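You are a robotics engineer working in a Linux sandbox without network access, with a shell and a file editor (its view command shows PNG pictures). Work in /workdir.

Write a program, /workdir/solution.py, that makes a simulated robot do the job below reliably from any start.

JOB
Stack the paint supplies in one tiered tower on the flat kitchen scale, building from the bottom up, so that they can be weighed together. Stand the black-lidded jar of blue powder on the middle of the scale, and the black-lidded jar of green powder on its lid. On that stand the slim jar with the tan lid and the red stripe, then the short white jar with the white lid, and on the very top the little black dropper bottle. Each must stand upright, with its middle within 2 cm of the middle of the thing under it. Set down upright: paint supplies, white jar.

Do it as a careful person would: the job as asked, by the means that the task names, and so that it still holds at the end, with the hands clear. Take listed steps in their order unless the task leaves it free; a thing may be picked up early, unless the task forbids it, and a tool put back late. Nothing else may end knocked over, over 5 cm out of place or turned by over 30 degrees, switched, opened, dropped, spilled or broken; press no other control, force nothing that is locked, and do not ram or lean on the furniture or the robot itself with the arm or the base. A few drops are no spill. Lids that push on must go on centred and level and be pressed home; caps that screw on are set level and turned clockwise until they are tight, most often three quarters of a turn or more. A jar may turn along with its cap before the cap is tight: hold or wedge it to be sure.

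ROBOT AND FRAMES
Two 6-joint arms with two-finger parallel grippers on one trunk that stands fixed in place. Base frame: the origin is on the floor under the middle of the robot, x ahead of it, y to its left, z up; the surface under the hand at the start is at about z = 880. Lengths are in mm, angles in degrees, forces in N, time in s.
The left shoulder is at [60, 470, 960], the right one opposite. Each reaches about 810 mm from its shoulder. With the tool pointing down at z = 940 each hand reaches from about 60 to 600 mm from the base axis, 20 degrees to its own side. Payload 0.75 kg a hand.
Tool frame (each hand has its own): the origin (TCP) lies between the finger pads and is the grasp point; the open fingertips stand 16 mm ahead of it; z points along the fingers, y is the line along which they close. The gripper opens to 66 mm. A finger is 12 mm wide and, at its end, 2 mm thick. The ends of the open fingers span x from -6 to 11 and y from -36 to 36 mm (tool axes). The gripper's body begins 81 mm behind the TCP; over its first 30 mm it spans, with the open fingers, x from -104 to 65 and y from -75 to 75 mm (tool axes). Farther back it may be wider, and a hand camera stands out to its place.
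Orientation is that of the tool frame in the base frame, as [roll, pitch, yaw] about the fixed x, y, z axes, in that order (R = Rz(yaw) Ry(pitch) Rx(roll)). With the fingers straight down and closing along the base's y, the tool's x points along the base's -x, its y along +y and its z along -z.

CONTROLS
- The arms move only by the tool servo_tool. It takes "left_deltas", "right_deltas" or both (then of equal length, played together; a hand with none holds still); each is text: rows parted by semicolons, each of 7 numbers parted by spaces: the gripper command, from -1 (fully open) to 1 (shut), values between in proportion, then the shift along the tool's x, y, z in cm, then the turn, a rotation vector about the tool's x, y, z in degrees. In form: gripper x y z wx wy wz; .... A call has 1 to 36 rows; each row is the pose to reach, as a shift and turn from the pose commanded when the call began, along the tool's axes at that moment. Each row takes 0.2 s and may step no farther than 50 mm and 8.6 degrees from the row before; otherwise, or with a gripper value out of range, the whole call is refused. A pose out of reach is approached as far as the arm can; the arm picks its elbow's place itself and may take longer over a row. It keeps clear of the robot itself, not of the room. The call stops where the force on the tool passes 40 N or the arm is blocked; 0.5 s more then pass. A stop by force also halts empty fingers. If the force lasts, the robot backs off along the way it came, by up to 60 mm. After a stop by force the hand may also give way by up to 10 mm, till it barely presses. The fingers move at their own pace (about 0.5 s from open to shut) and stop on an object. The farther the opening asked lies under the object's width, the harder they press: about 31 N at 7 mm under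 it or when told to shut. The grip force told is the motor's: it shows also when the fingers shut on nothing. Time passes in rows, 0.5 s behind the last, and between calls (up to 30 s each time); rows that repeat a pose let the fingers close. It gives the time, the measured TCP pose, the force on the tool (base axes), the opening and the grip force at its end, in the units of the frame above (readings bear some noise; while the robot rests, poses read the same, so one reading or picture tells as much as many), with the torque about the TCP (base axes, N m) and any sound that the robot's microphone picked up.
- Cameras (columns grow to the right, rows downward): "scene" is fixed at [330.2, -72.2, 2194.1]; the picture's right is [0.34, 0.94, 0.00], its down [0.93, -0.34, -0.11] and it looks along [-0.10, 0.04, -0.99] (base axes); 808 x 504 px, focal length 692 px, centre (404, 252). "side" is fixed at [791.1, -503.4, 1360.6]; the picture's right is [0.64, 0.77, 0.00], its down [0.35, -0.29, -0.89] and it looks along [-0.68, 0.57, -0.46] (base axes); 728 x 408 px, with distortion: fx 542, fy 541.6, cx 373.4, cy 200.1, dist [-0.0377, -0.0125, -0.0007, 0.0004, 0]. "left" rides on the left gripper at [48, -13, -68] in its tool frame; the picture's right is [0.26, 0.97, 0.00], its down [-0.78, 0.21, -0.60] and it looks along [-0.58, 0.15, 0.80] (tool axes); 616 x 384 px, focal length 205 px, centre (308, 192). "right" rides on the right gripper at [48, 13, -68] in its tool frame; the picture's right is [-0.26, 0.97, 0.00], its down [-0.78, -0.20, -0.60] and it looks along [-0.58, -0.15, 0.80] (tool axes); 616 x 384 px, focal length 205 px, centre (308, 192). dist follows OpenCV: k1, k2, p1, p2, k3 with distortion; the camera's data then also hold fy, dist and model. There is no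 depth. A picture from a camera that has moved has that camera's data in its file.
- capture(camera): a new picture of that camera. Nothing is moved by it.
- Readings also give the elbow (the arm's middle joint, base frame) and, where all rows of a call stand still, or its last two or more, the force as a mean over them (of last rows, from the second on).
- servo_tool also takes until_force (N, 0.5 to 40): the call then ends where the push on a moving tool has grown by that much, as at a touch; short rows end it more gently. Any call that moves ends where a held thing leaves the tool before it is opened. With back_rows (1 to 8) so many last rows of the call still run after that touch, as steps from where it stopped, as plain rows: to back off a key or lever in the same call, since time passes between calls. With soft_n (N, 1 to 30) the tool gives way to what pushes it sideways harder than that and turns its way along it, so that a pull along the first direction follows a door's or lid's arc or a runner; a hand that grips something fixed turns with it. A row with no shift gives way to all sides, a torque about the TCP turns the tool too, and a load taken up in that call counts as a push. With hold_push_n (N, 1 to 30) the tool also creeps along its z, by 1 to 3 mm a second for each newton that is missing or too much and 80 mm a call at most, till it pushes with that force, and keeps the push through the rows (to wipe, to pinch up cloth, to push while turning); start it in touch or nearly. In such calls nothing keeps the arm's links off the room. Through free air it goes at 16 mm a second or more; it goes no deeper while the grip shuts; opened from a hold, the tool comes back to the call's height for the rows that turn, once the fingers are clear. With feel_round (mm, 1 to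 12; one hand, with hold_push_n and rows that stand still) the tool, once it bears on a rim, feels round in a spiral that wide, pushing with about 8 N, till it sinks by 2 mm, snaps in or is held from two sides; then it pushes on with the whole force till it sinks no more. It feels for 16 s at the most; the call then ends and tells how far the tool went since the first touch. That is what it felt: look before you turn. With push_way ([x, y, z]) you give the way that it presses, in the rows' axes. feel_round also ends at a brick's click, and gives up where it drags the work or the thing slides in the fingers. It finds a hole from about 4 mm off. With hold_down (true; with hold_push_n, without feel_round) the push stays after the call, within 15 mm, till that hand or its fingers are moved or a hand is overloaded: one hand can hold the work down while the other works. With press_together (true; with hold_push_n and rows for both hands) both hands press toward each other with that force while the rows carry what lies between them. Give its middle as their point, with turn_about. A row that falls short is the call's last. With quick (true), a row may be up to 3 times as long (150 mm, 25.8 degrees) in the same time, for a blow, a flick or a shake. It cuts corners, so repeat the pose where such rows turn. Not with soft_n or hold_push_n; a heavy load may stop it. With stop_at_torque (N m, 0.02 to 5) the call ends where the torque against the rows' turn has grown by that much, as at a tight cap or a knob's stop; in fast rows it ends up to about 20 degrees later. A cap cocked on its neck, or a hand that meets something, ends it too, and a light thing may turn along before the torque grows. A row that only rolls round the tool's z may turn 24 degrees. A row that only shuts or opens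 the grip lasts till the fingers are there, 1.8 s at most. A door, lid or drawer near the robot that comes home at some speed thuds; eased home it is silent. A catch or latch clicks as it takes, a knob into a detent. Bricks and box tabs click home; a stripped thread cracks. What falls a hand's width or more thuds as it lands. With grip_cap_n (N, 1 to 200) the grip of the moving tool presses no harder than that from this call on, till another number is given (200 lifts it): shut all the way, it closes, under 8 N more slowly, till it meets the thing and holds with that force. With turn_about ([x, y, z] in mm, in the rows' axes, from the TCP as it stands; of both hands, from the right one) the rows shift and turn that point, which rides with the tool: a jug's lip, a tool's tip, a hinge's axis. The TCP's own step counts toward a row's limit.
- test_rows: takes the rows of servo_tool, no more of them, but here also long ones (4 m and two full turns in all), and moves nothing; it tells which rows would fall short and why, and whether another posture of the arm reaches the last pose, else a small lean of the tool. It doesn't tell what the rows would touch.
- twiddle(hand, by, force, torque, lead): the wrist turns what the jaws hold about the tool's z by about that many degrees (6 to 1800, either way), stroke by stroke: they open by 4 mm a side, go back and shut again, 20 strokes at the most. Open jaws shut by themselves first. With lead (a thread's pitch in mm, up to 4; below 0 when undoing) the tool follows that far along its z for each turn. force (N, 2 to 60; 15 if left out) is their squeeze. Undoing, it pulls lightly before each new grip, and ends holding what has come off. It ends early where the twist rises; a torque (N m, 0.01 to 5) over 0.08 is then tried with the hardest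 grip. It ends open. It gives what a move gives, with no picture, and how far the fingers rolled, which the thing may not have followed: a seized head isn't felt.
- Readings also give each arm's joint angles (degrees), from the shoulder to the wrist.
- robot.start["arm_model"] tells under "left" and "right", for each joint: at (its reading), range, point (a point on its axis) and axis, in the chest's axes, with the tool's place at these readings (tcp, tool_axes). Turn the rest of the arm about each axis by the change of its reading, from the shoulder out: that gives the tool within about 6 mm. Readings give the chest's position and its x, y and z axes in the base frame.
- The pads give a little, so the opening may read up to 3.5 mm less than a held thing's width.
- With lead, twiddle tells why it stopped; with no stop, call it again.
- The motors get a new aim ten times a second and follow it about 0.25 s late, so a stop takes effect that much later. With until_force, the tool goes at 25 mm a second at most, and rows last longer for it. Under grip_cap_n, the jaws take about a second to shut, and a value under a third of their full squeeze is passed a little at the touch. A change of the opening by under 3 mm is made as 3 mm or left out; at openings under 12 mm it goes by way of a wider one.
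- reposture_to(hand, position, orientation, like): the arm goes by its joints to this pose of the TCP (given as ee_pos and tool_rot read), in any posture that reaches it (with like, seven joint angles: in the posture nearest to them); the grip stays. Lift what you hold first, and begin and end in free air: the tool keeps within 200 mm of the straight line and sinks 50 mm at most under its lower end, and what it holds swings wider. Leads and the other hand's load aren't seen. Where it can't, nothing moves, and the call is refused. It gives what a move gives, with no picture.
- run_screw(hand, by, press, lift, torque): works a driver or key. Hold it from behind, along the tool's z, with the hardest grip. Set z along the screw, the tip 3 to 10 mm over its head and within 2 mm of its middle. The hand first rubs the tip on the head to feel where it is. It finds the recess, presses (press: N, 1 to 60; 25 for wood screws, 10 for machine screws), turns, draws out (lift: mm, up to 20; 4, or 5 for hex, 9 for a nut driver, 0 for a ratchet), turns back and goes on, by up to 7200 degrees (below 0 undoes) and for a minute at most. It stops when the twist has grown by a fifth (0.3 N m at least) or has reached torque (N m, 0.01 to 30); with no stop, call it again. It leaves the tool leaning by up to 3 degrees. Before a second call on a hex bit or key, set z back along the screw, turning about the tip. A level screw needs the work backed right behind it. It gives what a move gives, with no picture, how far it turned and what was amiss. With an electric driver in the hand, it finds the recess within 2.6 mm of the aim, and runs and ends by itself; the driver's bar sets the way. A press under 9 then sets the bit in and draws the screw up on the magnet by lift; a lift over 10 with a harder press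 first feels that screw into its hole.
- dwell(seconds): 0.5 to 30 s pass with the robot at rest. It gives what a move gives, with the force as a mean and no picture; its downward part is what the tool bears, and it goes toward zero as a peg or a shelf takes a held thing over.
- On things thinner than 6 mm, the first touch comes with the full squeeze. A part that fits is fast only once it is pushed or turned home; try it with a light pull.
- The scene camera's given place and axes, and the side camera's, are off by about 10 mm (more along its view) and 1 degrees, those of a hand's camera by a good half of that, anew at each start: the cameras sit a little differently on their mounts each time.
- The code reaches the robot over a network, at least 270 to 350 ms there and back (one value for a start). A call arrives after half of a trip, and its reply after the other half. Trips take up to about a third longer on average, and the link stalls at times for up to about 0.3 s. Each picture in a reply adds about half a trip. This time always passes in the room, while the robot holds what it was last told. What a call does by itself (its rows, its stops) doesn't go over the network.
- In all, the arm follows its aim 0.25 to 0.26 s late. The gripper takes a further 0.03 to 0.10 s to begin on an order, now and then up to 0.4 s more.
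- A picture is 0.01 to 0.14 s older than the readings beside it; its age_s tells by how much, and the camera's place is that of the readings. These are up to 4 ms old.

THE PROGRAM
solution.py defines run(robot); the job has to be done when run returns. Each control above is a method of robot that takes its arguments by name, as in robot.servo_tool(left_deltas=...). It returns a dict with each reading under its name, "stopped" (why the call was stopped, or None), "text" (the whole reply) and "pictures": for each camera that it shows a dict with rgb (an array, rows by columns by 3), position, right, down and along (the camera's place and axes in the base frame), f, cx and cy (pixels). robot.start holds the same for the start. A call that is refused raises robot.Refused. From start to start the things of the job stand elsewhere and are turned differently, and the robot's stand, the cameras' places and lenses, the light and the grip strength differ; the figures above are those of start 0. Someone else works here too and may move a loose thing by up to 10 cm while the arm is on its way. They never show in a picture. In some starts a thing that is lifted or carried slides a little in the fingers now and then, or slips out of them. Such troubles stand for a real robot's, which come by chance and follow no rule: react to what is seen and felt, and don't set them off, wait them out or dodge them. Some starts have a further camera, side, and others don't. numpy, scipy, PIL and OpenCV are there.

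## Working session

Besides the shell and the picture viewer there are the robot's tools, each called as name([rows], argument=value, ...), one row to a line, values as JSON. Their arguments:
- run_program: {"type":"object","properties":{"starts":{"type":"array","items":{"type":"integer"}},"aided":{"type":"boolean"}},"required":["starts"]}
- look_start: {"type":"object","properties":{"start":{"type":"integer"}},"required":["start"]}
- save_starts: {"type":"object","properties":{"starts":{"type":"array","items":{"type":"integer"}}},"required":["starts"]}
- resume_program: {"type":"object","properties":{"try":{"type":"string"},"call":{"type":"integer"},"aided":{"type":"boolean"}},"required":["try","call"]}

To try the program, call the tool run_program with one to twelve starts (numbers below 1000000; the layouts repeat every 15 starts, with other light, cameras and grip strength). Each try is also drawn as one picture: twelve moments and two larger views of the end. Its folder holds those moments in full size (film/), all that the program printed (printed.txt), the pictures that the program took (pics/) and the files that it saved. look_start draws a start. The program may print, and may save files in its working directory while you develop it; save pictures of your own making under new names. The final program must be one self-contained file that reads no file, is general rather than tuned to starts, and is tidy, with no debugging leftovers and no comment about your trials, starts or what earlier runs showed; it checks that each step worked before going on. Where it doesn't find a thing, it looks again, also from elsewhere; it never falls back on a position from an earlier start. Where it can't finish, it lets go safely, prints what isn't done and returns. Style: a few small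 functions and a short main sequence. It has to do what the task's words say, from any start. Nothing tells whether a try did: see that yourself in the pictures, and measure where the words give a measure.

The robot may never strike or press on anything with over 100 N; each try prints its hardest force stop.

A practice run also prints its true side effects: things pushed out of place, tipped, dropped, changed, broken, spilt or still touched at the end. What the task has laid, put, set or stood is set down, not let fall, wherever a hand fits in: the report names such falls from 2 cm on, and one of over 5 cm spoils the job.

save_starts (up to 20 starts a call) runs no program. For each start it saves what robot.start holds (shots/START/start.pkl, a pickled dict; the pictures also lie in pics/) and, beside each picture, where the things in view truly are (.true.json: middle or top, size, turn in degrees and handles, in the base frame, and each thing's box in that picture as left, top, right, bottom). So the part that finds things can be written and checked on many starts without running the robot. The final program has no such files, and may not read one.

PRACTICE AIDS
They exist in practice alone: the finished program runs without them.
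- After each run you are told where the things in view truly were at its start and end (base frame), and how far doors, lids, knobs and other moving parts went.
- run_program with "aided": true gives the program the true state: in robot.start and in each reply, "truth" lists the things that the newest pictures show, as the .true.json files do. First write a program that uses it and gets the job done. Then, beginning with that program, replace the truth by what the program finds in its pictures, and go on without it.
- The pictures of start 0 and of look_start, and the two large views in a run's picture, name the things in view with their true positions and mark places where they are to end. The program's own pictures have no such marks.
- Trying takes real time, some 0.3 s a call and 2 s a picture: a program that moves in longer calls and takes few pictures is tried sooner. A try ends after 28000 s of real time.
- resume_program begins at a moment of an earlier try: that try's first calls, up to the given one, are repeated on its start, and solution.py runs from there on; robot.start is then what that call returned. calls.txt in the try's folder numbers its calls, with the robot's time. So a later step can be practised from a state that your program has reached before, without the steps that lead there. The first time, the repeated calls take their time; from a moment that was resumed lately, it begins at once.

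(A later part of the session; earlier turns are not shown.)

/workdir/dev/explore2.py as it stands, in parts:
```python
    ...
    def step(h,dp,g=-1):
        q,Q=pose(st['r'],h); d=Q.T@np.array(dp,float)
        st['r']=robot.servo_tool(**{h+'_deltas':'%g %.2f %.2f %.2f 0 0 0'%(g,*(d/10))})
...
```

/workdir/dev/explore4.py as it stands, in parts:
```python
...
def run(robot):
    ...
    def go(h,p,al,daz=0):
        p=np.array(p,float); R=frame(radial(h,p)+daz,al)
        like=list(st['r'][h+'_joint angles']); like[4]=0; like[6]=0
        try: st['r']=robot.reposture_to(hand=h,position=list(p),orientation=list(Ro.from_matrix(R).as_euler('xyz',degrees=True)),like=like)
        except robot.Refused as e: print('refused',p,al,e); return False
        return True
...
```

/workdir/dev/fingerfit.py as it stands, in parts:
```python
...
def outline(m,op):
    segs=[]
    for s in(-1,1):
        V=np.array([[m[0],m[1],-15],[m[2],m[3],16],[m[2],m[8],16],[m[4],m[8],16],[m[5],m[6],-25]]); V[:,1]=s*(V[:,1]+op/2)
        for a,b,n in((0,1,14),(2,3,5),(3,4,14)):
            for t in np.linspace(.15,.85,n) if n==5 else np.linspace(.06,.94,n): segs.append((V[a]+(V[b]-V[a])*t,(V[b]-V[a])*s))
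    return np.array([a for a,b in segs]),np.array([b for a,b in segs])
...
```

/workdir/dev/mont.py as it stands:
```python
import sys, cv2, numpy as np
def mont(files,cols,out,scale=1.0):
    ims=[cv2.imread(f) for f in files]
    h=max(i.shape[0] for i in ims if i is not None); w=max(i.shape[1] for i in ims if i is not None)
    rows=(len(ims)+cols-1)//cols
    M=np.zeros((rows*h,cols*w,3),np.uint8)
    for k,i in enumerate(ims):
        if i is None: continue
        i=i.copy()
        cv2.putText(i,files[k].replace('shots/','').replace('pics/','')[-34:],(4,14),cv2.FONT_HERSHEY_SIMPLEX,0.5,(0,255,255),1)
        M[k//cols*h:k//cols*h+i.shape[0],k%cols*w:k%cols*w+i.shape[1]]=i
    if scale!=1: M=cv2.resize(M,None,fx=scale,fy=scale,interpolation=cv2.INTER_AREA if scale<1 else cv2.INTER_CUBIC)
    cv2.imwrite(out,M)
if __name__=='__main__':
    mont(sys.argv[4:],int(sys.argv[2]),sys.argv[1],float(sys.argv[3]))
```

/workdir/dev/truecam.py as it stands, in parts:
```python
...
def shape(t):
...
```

View /workdir/dev/z.png

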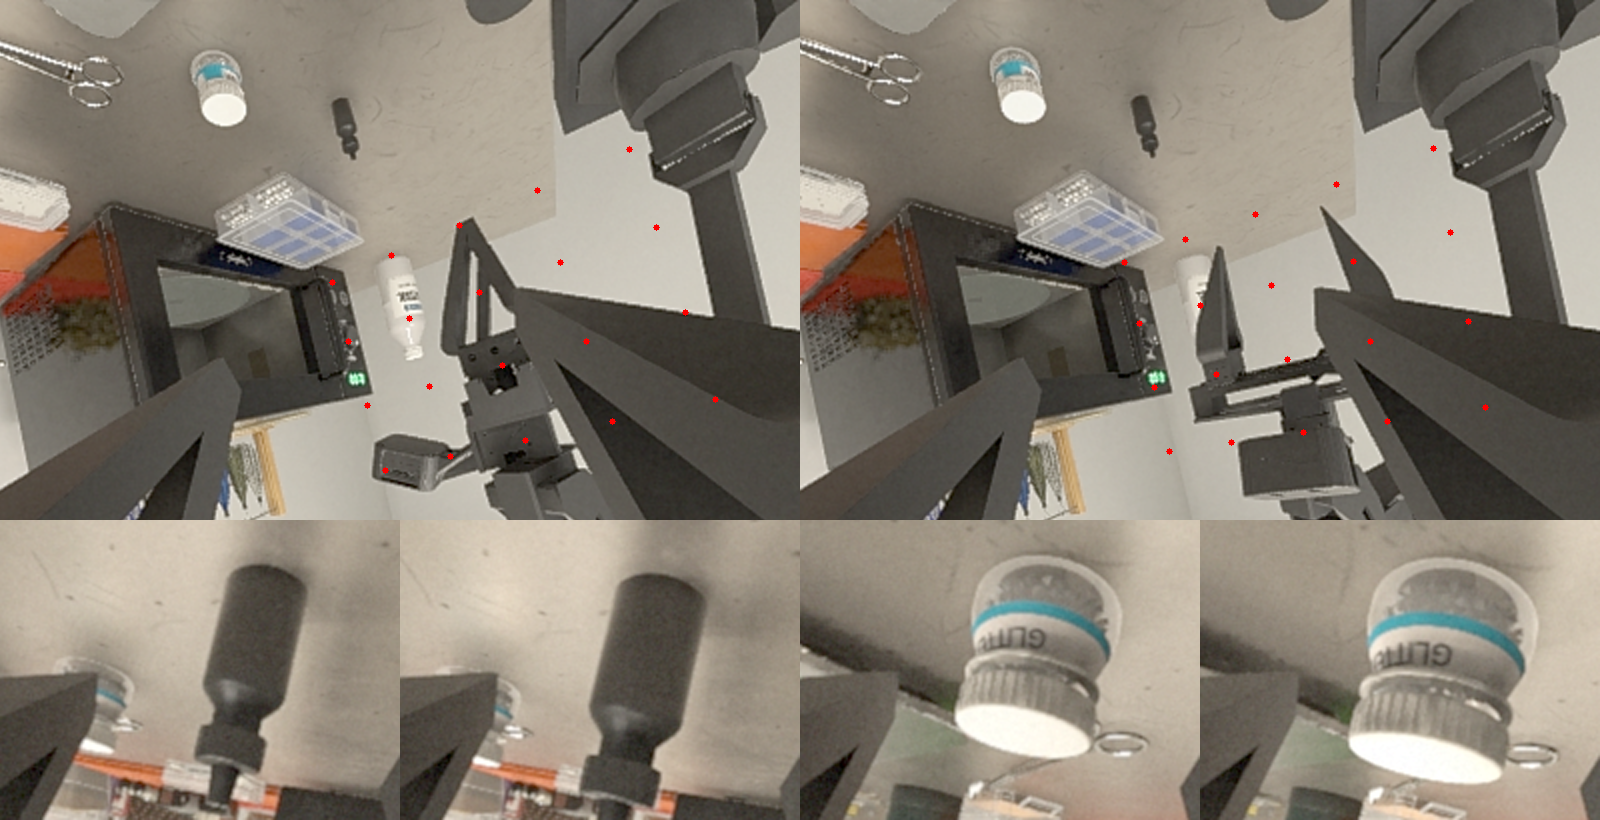

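```bash
cd /workdir
cat > dev/vis.py <<'E'
import cv2
import numpy as np
from scipy.spatial.transform import Rotation

TABLE = 880.0


def rigid(rotation=np.eye(3), position=(0, 0, 0)):
    pose = np.eye(4)
    pose[:3, :3], pose[:3, 3] = rotation, position
    return pose


def nudged(pose, step):
    """The pose turned about its own origin by step[:3] (rad) and shifted by step[3:]."""
    return rigid(Rotation.from_rotvec(step[:3]).as_matrix() @ pose[:3, :3], pose[:3, 3] + step[3:])


def difference(pose, origin):
    """The step that takes origin to pose."""
    turn = Rotation.from_matrix(pose[:3, :3] @ origin[:3, :3].T).as_rotvec()
    return np.r_[turn, pose[:3, 3] - origin[:3, 3]]


def carry(pose, points):
    return np.asarray(points, float) @ pose[:3, :3].T + pose[:3, 3]


def spread(degrees, millimetres):
    """Covariance of a pose from the standard deviations of its turn and its place."""
    return np.diag(np.r_[np.radians(degrees) * np.ones(3), millimetres * np.ones(3)] ** 2)


CIRCLE = np.array([(np.cos(a), np.sin(a)) for a in (np.arange(48) + 0.5) * np.pi / 24])


def lathe(*profile):
    """Surface points of a round part from its (height, radius) pairs."""
    return np.vstack([np.c_[CIRCLE * r, np.full(len(CIRCLE), z)] for z, r in profile])


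def sample(image, pixels):
    flat = pixels.reshape(-1, pixels.shape[-2], 2).astype(np.float32)
    values = cv2.remap(image, flat, None, cv2.INTER_LINEAR, borderMode=cv2.BORDER_CONSTANT)
    return values.reshape(pixels.shape[:-1] + image.shape[2:])


def edge_maps(rgb):
    """Per pixel: the direction in which it gets brighter, and the doubled direction of any edge."""
    smooth = cv2.GaussianBlur(rgb, (0, 0), 0.9)
    gx, gy = (cv2.Sobel(smooth, cv2.CV_32F, *order) / 8 for order in ((1, 0), (0, 1)))
    energy = (gx * gx + gy * gy).mean(2) + 12
    return np.dstack([gx.mean(2) / np.sqrt(energy), gy.mean(2) / np.sqrt(energy),
                      (gx * gx - gy * gy).mean(2) / energy, 2 * (gx * gy).mean(2) / energy])


def edge_template(normals, dark):
    """What edge_maps holds on an outline with these outward normals."""
    x, y = normals.T
    return np.c_[x * dark, y * dark, (x * x - y * y) * ~dark, 2 * x * y * ~dark].astype(np.float32)


class View:
    def __init__(self, picture):
        self.rgb = np.asarray(picture["rgb"], np.float32)
        self.focal, self.centre = picture["f"], np.array([picture["cx"], picture["cy"]]) - 0.5
        axes = np.column_stack([picture[key] for key in ("right", "down", "along")])
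        self.told = rigid(Rotation.from_matrix(axes).as_matrix(), picture["position"])
        self.smooth = cv2.GaussianBlur(self.rgb, (0, 0), 0.7)
        self.edges = edge_maps(self.rgb)
        self.free = np.zeros(self.rgb.shape[:2], np.float32)
        self.free[3:-3, 3:-3] = 1

    def project(self, points):
        return points[..., :2] / np.maximum(points[..., 2:], 5) * self.focal + self.centre

    def motion(self, pose, points, normals):
        """How far each outline point moves along its normal with a step of the pose."""
        slope = np.c_[normals, -(normals * points[:, :2]).sum(1) / points[:, 2]] * self.focal / points[:, 2:]
        return np.c_[np.cross(points - pose[:3, 3], slope), slope]


def cover(mask, pixels, margin=3):
    hull = cv2.convexHull(np.clip(pixels, -3000, 3000).round().astype(np.int32))
    cv2.fillConvexPoly(mask, hull, 0)
    if margin:
        cv2.polylines(mask, [hull], True, 0, 2 * margin)


def silhouette(view, parts, pose):
    """Points (camera axes), picture normals and darkness along the outlines of convex parts."""
    hulls, found = [], []
    for part, _, _ in parts:
        points = carry(pose, part)
        hulls.append(points[cv2.convexHull(view.project(points).astype(np.float32), returnPoints=False)[:, 0]])
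    for index, (hull, (_, dark, count)) in enumerate(zip(hulls, parts)):
        loop = np.vstack([hull, hull[:1]])
        sides = np.diff(view.project(loop), axis=0)
        lengths = np.linalg.norm(sides, axis=1) + 1e-9
        places = np.interp((np.arange(count) + 0.5) / count * lengths.sum(), np.r_[0, lengths.cumsum()], np.arange(len(loop)))
        side = places.astype(int)
        points = loop[side] + (places - side)[:, None] * (loop[side + 1] - loop[side])
        normals = sides[side, ::-1] * [1, -1] / lengths[side, None]
        keep = np.ones(count, bool)
        for other, rim in enumerate(hulls):
            if other < index or (other > index and parts[other][1]):
                rim = view.project(rim).astype(np.float32)
                keep &= np.array([cv2.pointPolygonTest(rim, tuple(p), True) < -1.5 for p in view.project(points)])
        found.append((points[keep], normals[keep], np.full(keep.sum(), dark)))
    return [np.concatenate(column) for column in zip(*found)]


def coarse_fit(view, free, outline, pose, covariance):
    """Try a grid of poses within the covariance and return the one that lies best on edges."""
    points, normals, dark = outline(pose)
    values, vectors = np.linalg.eigh(covariance)
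    root = vectors * np.sqrt(np.maximum(values, 0))
    _, reach, modes = np.linalg.svd(view.motion(pose, points, normals) @ root / np.sqrt(len(points)), full_matrices=False)
    pitch = 1.0
    while np.prod(2 * np.round(3.3 * reach / pitch) + 1) > 40000:
        pitch *= 1.15
    axes = [np.arange(-n, n + 1) * 3.3 / max(n, 1) for n in np.round(3.3 * reach / pitch)]
    grid = np.stack(np.meshgrid(*axes), -1).reshape(-1, 6)
    grid = grid[(grid ** 2).sum(1) < 14]
    steps = grid @ modes @ root.T
    turns = Rotation.from_rotvec(steps[:, :3]).as_matrix()
    moved = (points - pose[:3, 3]) @ turns.transpose(0, 2, 1) + (pose[:3, 3] + steps[:, 3:])[:, None]
    found = sample(view.edges * free[..., None], view.project(moved))
    score = np.einsum("knc,nc->k", found, edge_template(normals, dark)) / len(points)
    return nudged(pose, steps[np.argmax(score - 0.006 * (grid ** 2).sum(1))])


def nearest_edges(view, pixels, normals, dark, reach):
    """For each outline point the distance to the best edge along its normal, and how clear that is."""
    offsets = np.arange(-reach, reach + 0.01, 0.125)
    line = pixels[:, None] + offsets[:, None] * normals[:, None]
    rise = sample(view.smooth, line + 0.6 * normals[:, None]) - sample(view.smooth, line - 0.6 * normals[:, None])
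    strength = np.where(dark[:, None], rise.mean(2), np.sqrt((rise ** 2).mean(2)))
    peak = np.zeros(strength.shape, bool)
    peak[:, 1:-1] = (strength[:, 1:-1] >= strength[:, :-2]) & (strength[:, 1:-1] > strength[:, 2:])
    best = np.argmax(peak * np.sqrt(np.maximum(strength, 0)) * np.exp(-0.5 * (offsets / reach) ** 2), axis=1)
    rows = np.arange(len(pixels))
    clear = (sample(view.edges, line[rows, best]) * edge_template(normals, dark)).sum(1)
    return offsets[best], np.clip(clear, 0, 1) * peak[rows, best]


def fit(view, free, outline, expected, covariance):
    """Fit an outline to the picture: its pose, the information on it, and how well it is seen."""
    pose = coarse_fit(view, free, outline, expected, covariance)
    for reach in (4, 3, 3, 2, 2, 2):
        points, normals, dark = outline(pose)
        pixels = view.project(points)
        visible = sample(free, pixels) > 0.99
        miss, clear = nearest_edges(view, pixels, normals, dark, reach)
        weight = visible * clear / (1 + (miss / (0.35 * reach)) ** 2)
        motion = view.motion(pose, points, normals)
        information = motion.T @ (motion * weight[:, None]) / 0.8 ** 2
        pull = covariance @ (motion.T @ (weight * miss)) / 0.8 ** 2 - difference(pose, expected)
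        pose = nudged(pose, np.linalg.solve(np.eye(6) + covariance @ information, pull))
    return pose, information, weight.sum() / max(visible.sum(), 1), visible.mean()


FINGER = np.array([(13.8, 15.4, -15), (7.4, 2.2, 16), (7.4, 0.2, 16), (-2.5, 0.2, 16), (-17, 4.2, -25)])


def finger_corners(opening):
    return [(FINGER + [0, opening / 2, 0]) * [1, side, 1] for side in (-1, 1)]


def finger_outline(view, opening, pose):
    points, normals = [], []
    for side, corners in zip((-1, 1), finger_corners(opening)):
        corners = carry(pose, corners)
        for a, b, count in ((0, 1, 16), (2, 3, 6), (3, 4, 16)):
            points.append(np.linspace(corners[a], corners[b], count + 2)[1:-1])
            along = side * (view.project(corners[b]) - view.project(corners[a]))
            normals.append(np.tile([-along[1], along[0]] / np.linalg.norm(along), (count, 1)))
    return np.vstack(points), np.vstack(normals), np.ones(76, bool)


def cover_fingers(view, mask, opening, pose):
    for corners in finger_corners(opening):
        a, b, c, d, e = view.project(carry(pose, corners))
        cover(mask, np.array([b + (a - b) * 8, b, c, d, d + (e - d) * 8]))
E
cat > dev/common.py <<'E'
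import pickle, sys, numpy as np, cv2
sys.path.insert(0,'/workdir/dev')
from vis import *
np.set_printoptions(precision=2,suppress=True,linewidth=200)
PARTS={
'powder':[(lathe((71.5,23.5),(88.5,23.5),(89,22.8)),True,60),(lathe((0,25.5),(3,28),(59,28),(68,22)),False,60)],
'pigment':[(lathe((73,18),(85.5,18),(86,17.4)),False,60),(lathe((0,18),(2.5,20),(62,20),(70,16.5)),False,60)],
'glitter':[(lathe((25,17.5),(36.5,17.5),(37,17)),False,60),(lathe((0,18),(2,19.5),(10,19.3),(22,16)),False,50)],
'dropper':[(lathe((0,10.3),(1,11),(30,11),(34.5,7)),True,60),(lathe((39,9.2),(48,9.2)),True,30),(lathe((48,4),(58,3)),True,12)]}
KIND={'powder paint jar':'powder','pigment jar':'pigment','glitter jar':'glitter','scent dropper':'dropper'}
def tool(r,h): return rigid(Rotation.from_euler('xyz',r[h+'_tool_rot'],degrees=True).as_matrix(),r[h+'_ee_pos'])
def draw(view,outs,scale=2,gamma=.7):
    im=cv2.resize((255*(view.rgb[...,::-1]/255.)**gamma).astype(np.uint8),None,fx=scale,fy=scale,interpolation=cv2.INTER_CUBIC)
    for pts,col in outs:
        for p in view.project(pts): cv2.circle(im,tuple(int(np.clip(v,-1e5,1e5)*16) for v in (p+.5)*scale-.5),14,col,-1,cv2.LINE_AA,4)
    return im
E
cat > dev/t1.py <<'E'
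from common import *
ims=[]
for f,idx in (('004_start3',(5,14,15,21,22,37,38)),('005_start14',(7,9,14,17,23))):
  log=pickle.load(open(f'runs/{f}/log.pkl','rb')); M={}
  for h in('left','right'):
    v=View(log[0]['pictures'][h]); e=np.linalg.inv(v.told)@tool(log[0],h)
    p,I,s,vis=fit(v,v.free,lambda P:finger_outline(v,log[0][h+'_opening'],P),e,spread(.35,6)); M[h]=(p,np.linalg.inv(e)@p); print(h,difference(p,e),s,vis)
  for i in idx:
    r=log[i]; h=list(r['pictures'])[0]; v=View(r['pictures'][h]); cam=tool(r,h)@np.linalg.inv(M[h][0])
    name=r['tag'].split(' ',1)[1]; t=min((t for t in r['truth'] if t['name']==name),key=lambda t:np.linalg.norm(np.array(t['centre'])-r[h+'_ee_pos']))
    e=np.linalg.inv(cam)@rigid(position=t['centre'][:2]+[880]); parts=PARTS[KIND[name]]
    free=v.free.copy(); cover_fingers(v,free,r[h+'_opening'],M[h][0])
    p,I,s,vis=fit(v,free,lambda P:silhouette(v,parts,P),e,spread(3,7))
    d=difference(p,e); print(f,i,r['tag'],np.degrees(cam[:3,:3]@d[:3]),cam[:3,:3]@d[3:],round(s,2),round(vis,2))
    pts=silhouette(v,parts,p)[0]; im=draw(v,[(pts,(0,0,255))],2); c=v.project(pts); c=((c.min(0)+c.max(0))).astype(int)
    im=np.pad(im,((300,300),(300,300),(0,0))); ims.append(im[c[1]+300-220:c[1]+300+220,c[0]+300-140:c[0]+300+140])
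cv2.imwrite('dev/z.png',np.vstack([np.hstack(ims[i:i+6]) for i in (0,6)]))
E
time python3 dev/t1.py
```

```text
left [ 0.    0.   -0.01  5.74  7.4  -5.11] 0.840025551567161 1.0
right [ 0.    0.   -0.   -2.43  2.99 -9.68] 0.9236598786269551 1.0
004_start3 5 far powder paint jar [-1.45 -4.23  0.25] [ 3.42 -3.75  2.88] 0.63 0.92
004_start3 14 near powder paint jar [-0.06  4.26  0.14] [7.43 0.23 3.49] 0.39 1.0
004_start3 15 at powder paint jar [-2.94 -7.13  1.8 ] [6.89 0.73 3.94] 0.31 0.94
004_start3 21 far pigment jar [ 0.28 -0.53  0.4 ] [ 0.53 -4.98 -4.54] 0.62 0.93
004_start3 22 near pigment jar [ 0.54  1.14 -0.37] [ 7.22  1.49 -3.07] 0.35 1.0
004_start3 37 far glitter jar [-0.91 -3.29 -0.1 ] [2.51 1.19 3.17] 0.58 1.0
004_start3 38 near glitter jar [-1.19 -1.17 -0.17] [2.4  2.74 3.13] 0.62 1.0
left [ 0.   -0.    0.01  7.5  -1.94 -6.6 ] 0.9223789606655945 1.0
right [-0.    0.    0.    1.34  3.23 -1.8 ] 0.9161799212761755 1.0
005_start14 7 60 scent dropper [2.94 2.61 0.16] [ 3.01 -1.22 -5.52] 0.79 1.0
005_start14 9 20 scent dropper [2.73 2.74 0.33] [ 1.23 -2.48 -3.63] 0.64 1.0
005_start14 14 20 glitter jar [ 0.44 -2.44  0.71] [-0.03 -6.4  -2.94] 0.44 1.0
005_start14 17 60 powder paint jar [-0.52 -1.09 -0.06] [ 4.49 -1.63  1.93] 0.49 1.0
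005_start14 23 35 pigment jar [-1.15  0.13 -1.41] [2.18 1.08 2.26] 0.48 1.0
real	0m2.151s
user	0m1.646s
sys	0m0.373s
```

View /workdir/dev/z.png

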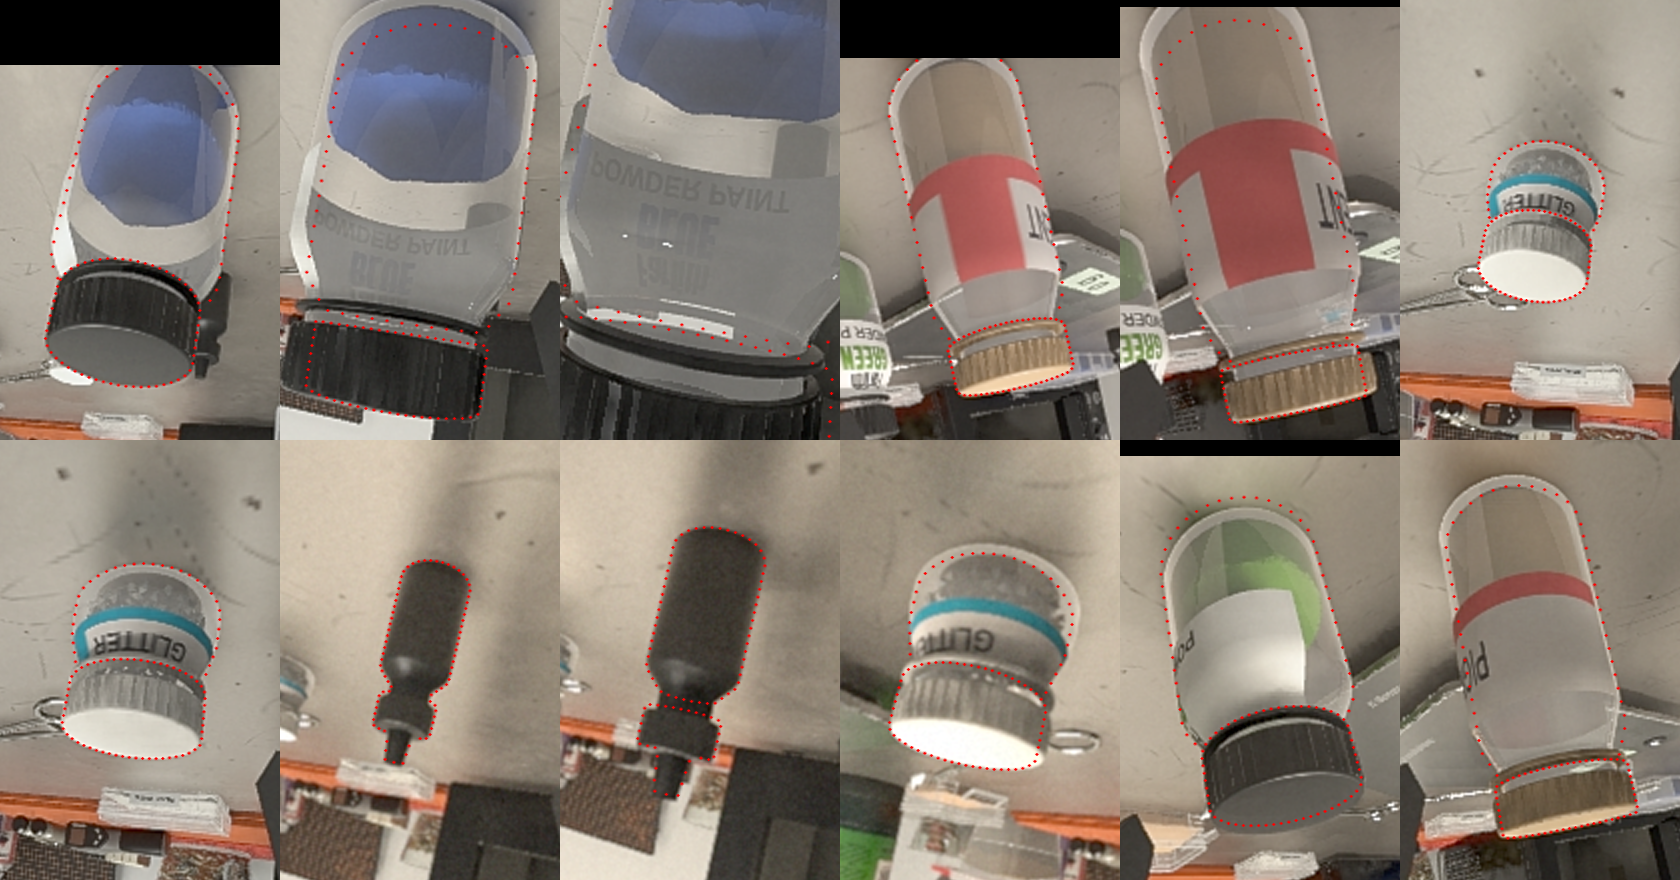

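```bash
cd /workdir; cat > dev/batch.py <<'E'
from common import *
JO=[0,1,3,4,5,6]
class Kin:
    def __init__(s,m):
        s.at=np.radians(m['at'])[JO]; s.ax=np.array(m['axis'])[JO]; s.ax/=np.linalg.norm(s.ax,axis=1)[:,None]; s.pt=np.array(m['point'])[JO]+[0,0,960]
        s.home=rigid(Rotation.from_matrix(np.array(m['tool_axes']).T).as_matrix(),np.array(m['tcp'])+[0,0,960])
    def chain(s,q):
        T=np.eye(4); ax=[];pt=[]
        for a,p,Q in zip(s.ax,s.pt,Rotation.from_rotvec(s.ax*(q-s.at)[:,None]).as_matrix()):
            ax.append(T[:3,:3]@a); pt.append(carry(T,p)); T=T@rigid(Q,p-Q@p)
        return T@s.home,np.array(ax),np.array(pt)
    def tau(s,q):
        T,ax,pt=s.chain(q); ms=[(0.8,(pt[1]+pt[2])/2,2),(0.7,(pt[2]+pt[4])/2,3),(0.9,(pt[4]+T[:3,3])/2,6)]
        return np.array([sum(np.cross((c-pt[k])/1000,[0,0,-9.8*m])@ax[k] for m,c,last in ms if k<last) for k in range(6)])
N=30
def toolerr(K,q,x,tau):
    dq=x[:6]+x[12:18]*tau+x[18:24]*np.sin(q)+x[24:30]*np.cos(q)
    return K.chain(q+dq)[0]@nudged(np.eye(4),x[6:12])
def load(f,parts,tags=None):
    log=pickle.load(open(f'runs/{f}/log.pkl','rb')); out={}
    for h in('left','right'):
        K=Kin(log[0]['arm_model'][h]); v=View(log[0]['pictures'][h]); e=np.linalg.inv(v.told)@tool(log[0],h)
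        M=fit(v,v.free,lambda P:finger_outline(v,log[0][h+'_opening'],P),e,spread(.35,6))[0]
        views=[]
        for i,r in enumerate(log):
            if h not in r['pictures']: continue
            v=View(r['pictures'][h]); q=np.radians(r[h+'_joint angles'])[JO]
            free=v.free.copy(); cover_fingers(v,free,r[h+'_opening'],M)
            things=[(KIND[t['name']],rigid(position=t['centre'][:2]+[t['foot_top_z'][0]])) for t in r['truth'] if t['name'] in KIND and t['tilt']<1 and t['foot_top_z'][0]==880]
            views.append(dict(i=i,v=v,q=q,tau=K.tau(q),free=free,things=things,tag=r['tag'],fix=np.linalg.inv(K.chain(q)[0])@v.told@e))
        out[h]=(K,M,views)
    return out
def predict(K,M,w,x,T,told=True):
    return M@np.linalg.inv(toolerr(K,w['q'],x,w['tau'])@(w['fix'] if told else np.eye(4)))@T
def jac(f,x):
    p=f(x); return p,np.column_stack([difference(f(x+d),p)/1e-5 for d in np.eye(len(x))*1e-5])
def solve(K,M,views,meas,sig,x,told=True,floor=spread(.5,.6)):
    lin=[]
    for w,T,p,I,name,s in meas:
        e,H=jac(lambda x:predict(K,M,w,x,T,told),x); lin.append((H,I@np.linalg.inv(np.eye(6)+floor@I),difference(p,e)+H@x))
    for it in range(8):
        A=np.diag(1/np.maximum(sig,1e-7)**2); b=np.zeros(N); chi=[]
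        for H,L,z in lin:
            c=(z-H@x)@L@(z-H@x); chi.append(c); wt=1/(1+c/(6 if it>1 else 100)); A+=wt*H.T@L@H; b+=wt*H.T@L@z
        x=np.linalg.solve(A,b)
    return x,np.linalg.inv(A),np.array(chi)
def sigma(sag=0,har=0,tool=2): return np.r_[np.radians([.7,1,1.5,2.5,2.5,2.5]),np.radians([.5]*3),[tool]*3,np.radians([sag]*6),np.radians([har]*12)]
def calibrate(K,M,views,parts,sig,rounds=3):
    x=np.zeros(N); P=np.diag(sig**2)
    for rnd in range(rounds):
        meas=[]
        for w in views:
            v=w['v']
            for name,T in w['things']:
                e,H=jac(lambda x:predict(K,M,w,x,T),x); u=v.project(e[:3,3])
                if e[2,3]<50 or np.linalg.norm(e[:3,3])>450 or not(-40<u[0]<650 and -80<u[1]<384): continue
                free=w['free'].copy()
                for n2,T2 in w['things']:
                    e2=e@np.linalg.inv(T)@T2
                    if e2[2,3]>30 and np.linalg.norm(e2[:3,3])<np.linalg.norm(e[:3,3])-5:
                        for part in PARTS[n2]: cover(free,v.project(carry(e2,part[0])))
                p,I,s,vis=fit(v,free,lambda P:silhouette(v,parts[name],P),e,H@P@H.T+spread(.5,1.5))
                if s>.45 and vis>.7: meas.append((w,T,p,I,name,s))
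        x,P,chi=solve(K,M,views,meas,sig,x); P=P*4
    return x,meas,chi
if __name__=='__main__':
  lids={k:(v if k=='dropper' else v[:1]) for k,v in PARTS.items()}
  for f in sys.argv[1:]:
    D=load(f,lids); res={}
    for h,(K,M,views) in D.items():
        x,meas,chi=calibrate(K,M,views,lids,sigma(.2)); res[h]=x
        print(f,h,len(meas),'chi med',np.median(chi).round(2),np.degrees(x[:9]),x[9:12],np.degrees(x[12:18]))
        for name,sg,told in (('none',sigma(),True),('sag',sigma(.5),True),('har',sigma(0,1),True),('both',sigma(.5,1),True),('both, joints',sigma(.5,1),False),('notool',sigma(.5,1,0),True)):
            y,_,chi=solve(K,M,views,meas,sg,x,told,spread(.3,.3)); print('    ',name,np.median(chi).round(2),np.mean(np.minimum(chi,12)).round(2))
    pickle.dump(res,open(f'dev/cal_{f}.pkl','wb'))
E
time python3 dev/batch.py 003_start0 003_start5 004_start3 005_start14
```

```text
003_start0 left 53 chi med 0.99 [ 0.84  0.47 -1.3  -2.84  0.22  0.69 -0.28  0.4  -0.03] [-0.51 -1.9   1.41] [ 0.   -0.02  0.22  0.02 -0.13 -0.  ]
     none 1.81 2.86
     sag 1.52 2.28
     har 1.14 2.07
     both 1.08 1.91
     both, joints 3.54 4.4
     notool 1.32 2.26
003_start0 right 33 chi med 0.48 [ 1.05 -1.01  0.31 -1.63 -1.37 -2.1  -0.48 -0.04 -0.08] [1.81 0.45 2.47] [ 0.    0.15 -0.03 -0.01 -0.12  0.  ]
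     none 1.34 3.37
     sag 0.8 2.2
     har 0.8 1.57
     both 0.8 1.5
     both, joints 1.25 2.99
     notool 0.86 2.01
003_start5 left 38 chi med 0.44 [-0.36 -0.31  0.77  1.79 -0.93 -2.21 -0.11 -0.25  0.09] [1.38 0.88 1.66] [ 0.    0.01 -0.14 -0.02 -0.06  0.  ]
     none 1.16 2.64
     sag 0.88 2.36
     har 0.54 1.97
     both 0.56 1.9
     both, joints 3.58 4.9
     notool 0.79 2.14
003_start5 right 43 chi med 1.4 [ 0.27  0.78 -0.44 -1.86  1.16  2.8   0.01 -0.17  0.11] [-0.82  0.21  0.2 ] [ 0.   -0.03 -0.01  0.01 -0.03 -0.  ]
     none 2.82 3.74
     sag 2.18 3.71
     har 2.14 3.26
     both 2.09 3.24
     both, joints 4.27 5.05
     notool 2.13 3.26
004_start3 left 22 chi med 2.33 [ 0.7   0.52 -0.7  -2.28  0.92  2.17  0.34 -0.01 -0.09] [-1.85 -0.45  1.81] [ 0.   -0.01  0.08  0.   -0.   -0.  ]
     none 3.52 6.32
     sag 4.5 6.29
     har 4.05 5.69
     both 4.57 5.54
     both, joints 8.57 7.28
     notool 4.44 6.29
004_start3 right 5 chi med 3.61 [ 0.62  0.57  0.31 -0.87 -1.54  0.7   0.17 -0.15  0.03] [0.25 0.45 0.91] [ 0.   -0.21 -0.06 -0.   -0.01 -0.  ]
     none 7.66 8.16
     sag 5.68 6.25
     har 6.26 7.49
     both 4.9 4.86
     both, joints 3.91 5.38
     notool 5.55 4.87
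005_start14 left 13 chi med 0.86 [ 0.23 -0.63  1.15  1.14 -1.57  0.81 -0.67  0.28 -0.03] [-1.83  2.68 -2.6 ] [ 0.    0.05 -0.05 -0.03  0.21  0.  ]
     none 2.59 4.0
     sag 1.24 2.42
     har 0.98 1.97
     both 1.05 1.83
     both, joints 0.96 3.91
     notool 2.53 2.7
005_start14 right 16 chi med 1.7 [ 0.71  0.65  0.33 -1.95  0.62  3.3  -0.25  0.58  0.13] [-2.36 -0.72  1.14] [ 0.   -0.13 -0.11  0.02 -0.09 -0.  ]
     none 9.57 7.32
     sag 3.19 5.32
     har 2.54 4.17
     both 2.54 3.68
     both, joints 4.61 5.09
     notool 4.28 4.98
real	0m54.397s
user	0m57.929s
sys	0m2.434s
```

```bash
cd /workdir; cat > dev/rect.py <<'E'
from batch import *
lids={k:(v if k=='dropper' else v[:1]) for k,v in PARTS.items()}
tiles={}
for f,idx in (('004_start3',(5,6,13,14,21,22,37,38)),('005_start14',(8,9,13,14,17,18,22,23))):
    D=load(f,lids); X=pickle.load(open(f'dev/cal_{f}.pkl','rb'))
    for h,(K,M,views) in D.items():
        for w in views:
            if w['i'] not in idx: continue
            name=KIND[w['tag'].split(' ',1)[1]]; v=w['v']
            e=min((predict(K,M,w,X[h],T) for n,T in w['things'] if n==name),key=lambda e:np.linalg.norm(e[:3,3]))
            p,I,s,vis=fit(v,w['free'],lambda P:silhouette(v,lids[name],P),e,spread(.3,1))
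            c=np.linalg.inv(p)[:3,3]; rho=np.hypot(*c[:2]); phi=np.arctan2(c[1],c[0])
            H=dict(powder=92,pigment=92,glitter=42,dropper=62)[name]; R=dict(powder=32,pigment=24,glitter=24,dropper=15)[name]; k=5 if H>80 else 7
            r,z=np.meshgrid(np.arange(-R,R,1/k),np.arange(H,-12,-1/k))
            th=phi+np.sign(r)*np.arccos(abs(r)/rho); P=np.stack([abs(r)*np.cos(th),abs(r)*np.sin(th),z],-1)
            im=(255*(sample(v.rgb,v.project(carry(p,P)))[...,::-1]/255)**.7).astype(np.uint8).copy()
            rr=np.arange(0,H,10)
            for zz in rr: cv2.line(im,(0,int((H-zz)*k)),(8,int((H-zz)*k)),(0,0,255)); cv2.putText(im,str(zz),(8,int((H-zz)*k)+3),0,.35,(0,0,255))
            pts=carry(np.linalg.inv(p),silhouette(v,PARTS[name],p)[0])
            # model outline, mapped into the rectified picture
            uv=v.project(carry(p,P)).reshape(-1,2)
            from scipy.spatial import cKDTree
            for j in cKDTree(uv).query(v.project(carry(p,pts)))[1]: cv2.circle(im,(int(j%r.shape[1]),int(j//r.shape[1])),1,(0,255,0),-1)
            tiles.setdefault(H>80,[]).append(im)
def row(t):
    h=max(i.shape[0] for i in t); return np.hstack([np.pad(i,((0,h-i.shape[0]),(0,0),(0,0))) for i in t])
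a=tiles[True]; b=tiles[False]
rows=[row([a[i] for i in (1,3,4,6,7,9)]),row([b[i] for i in (0,1,2,3,4,5)])]; w=max(r.shape[1] for r in rows)
cv2.imwrite('dev/z.png',np.vstack([np.pad(r,((0,0),(0,w-r.shape[1]),(0,0))) for r in rows]))
E
python3 dev/rect.py
```

```text
(no output)
```

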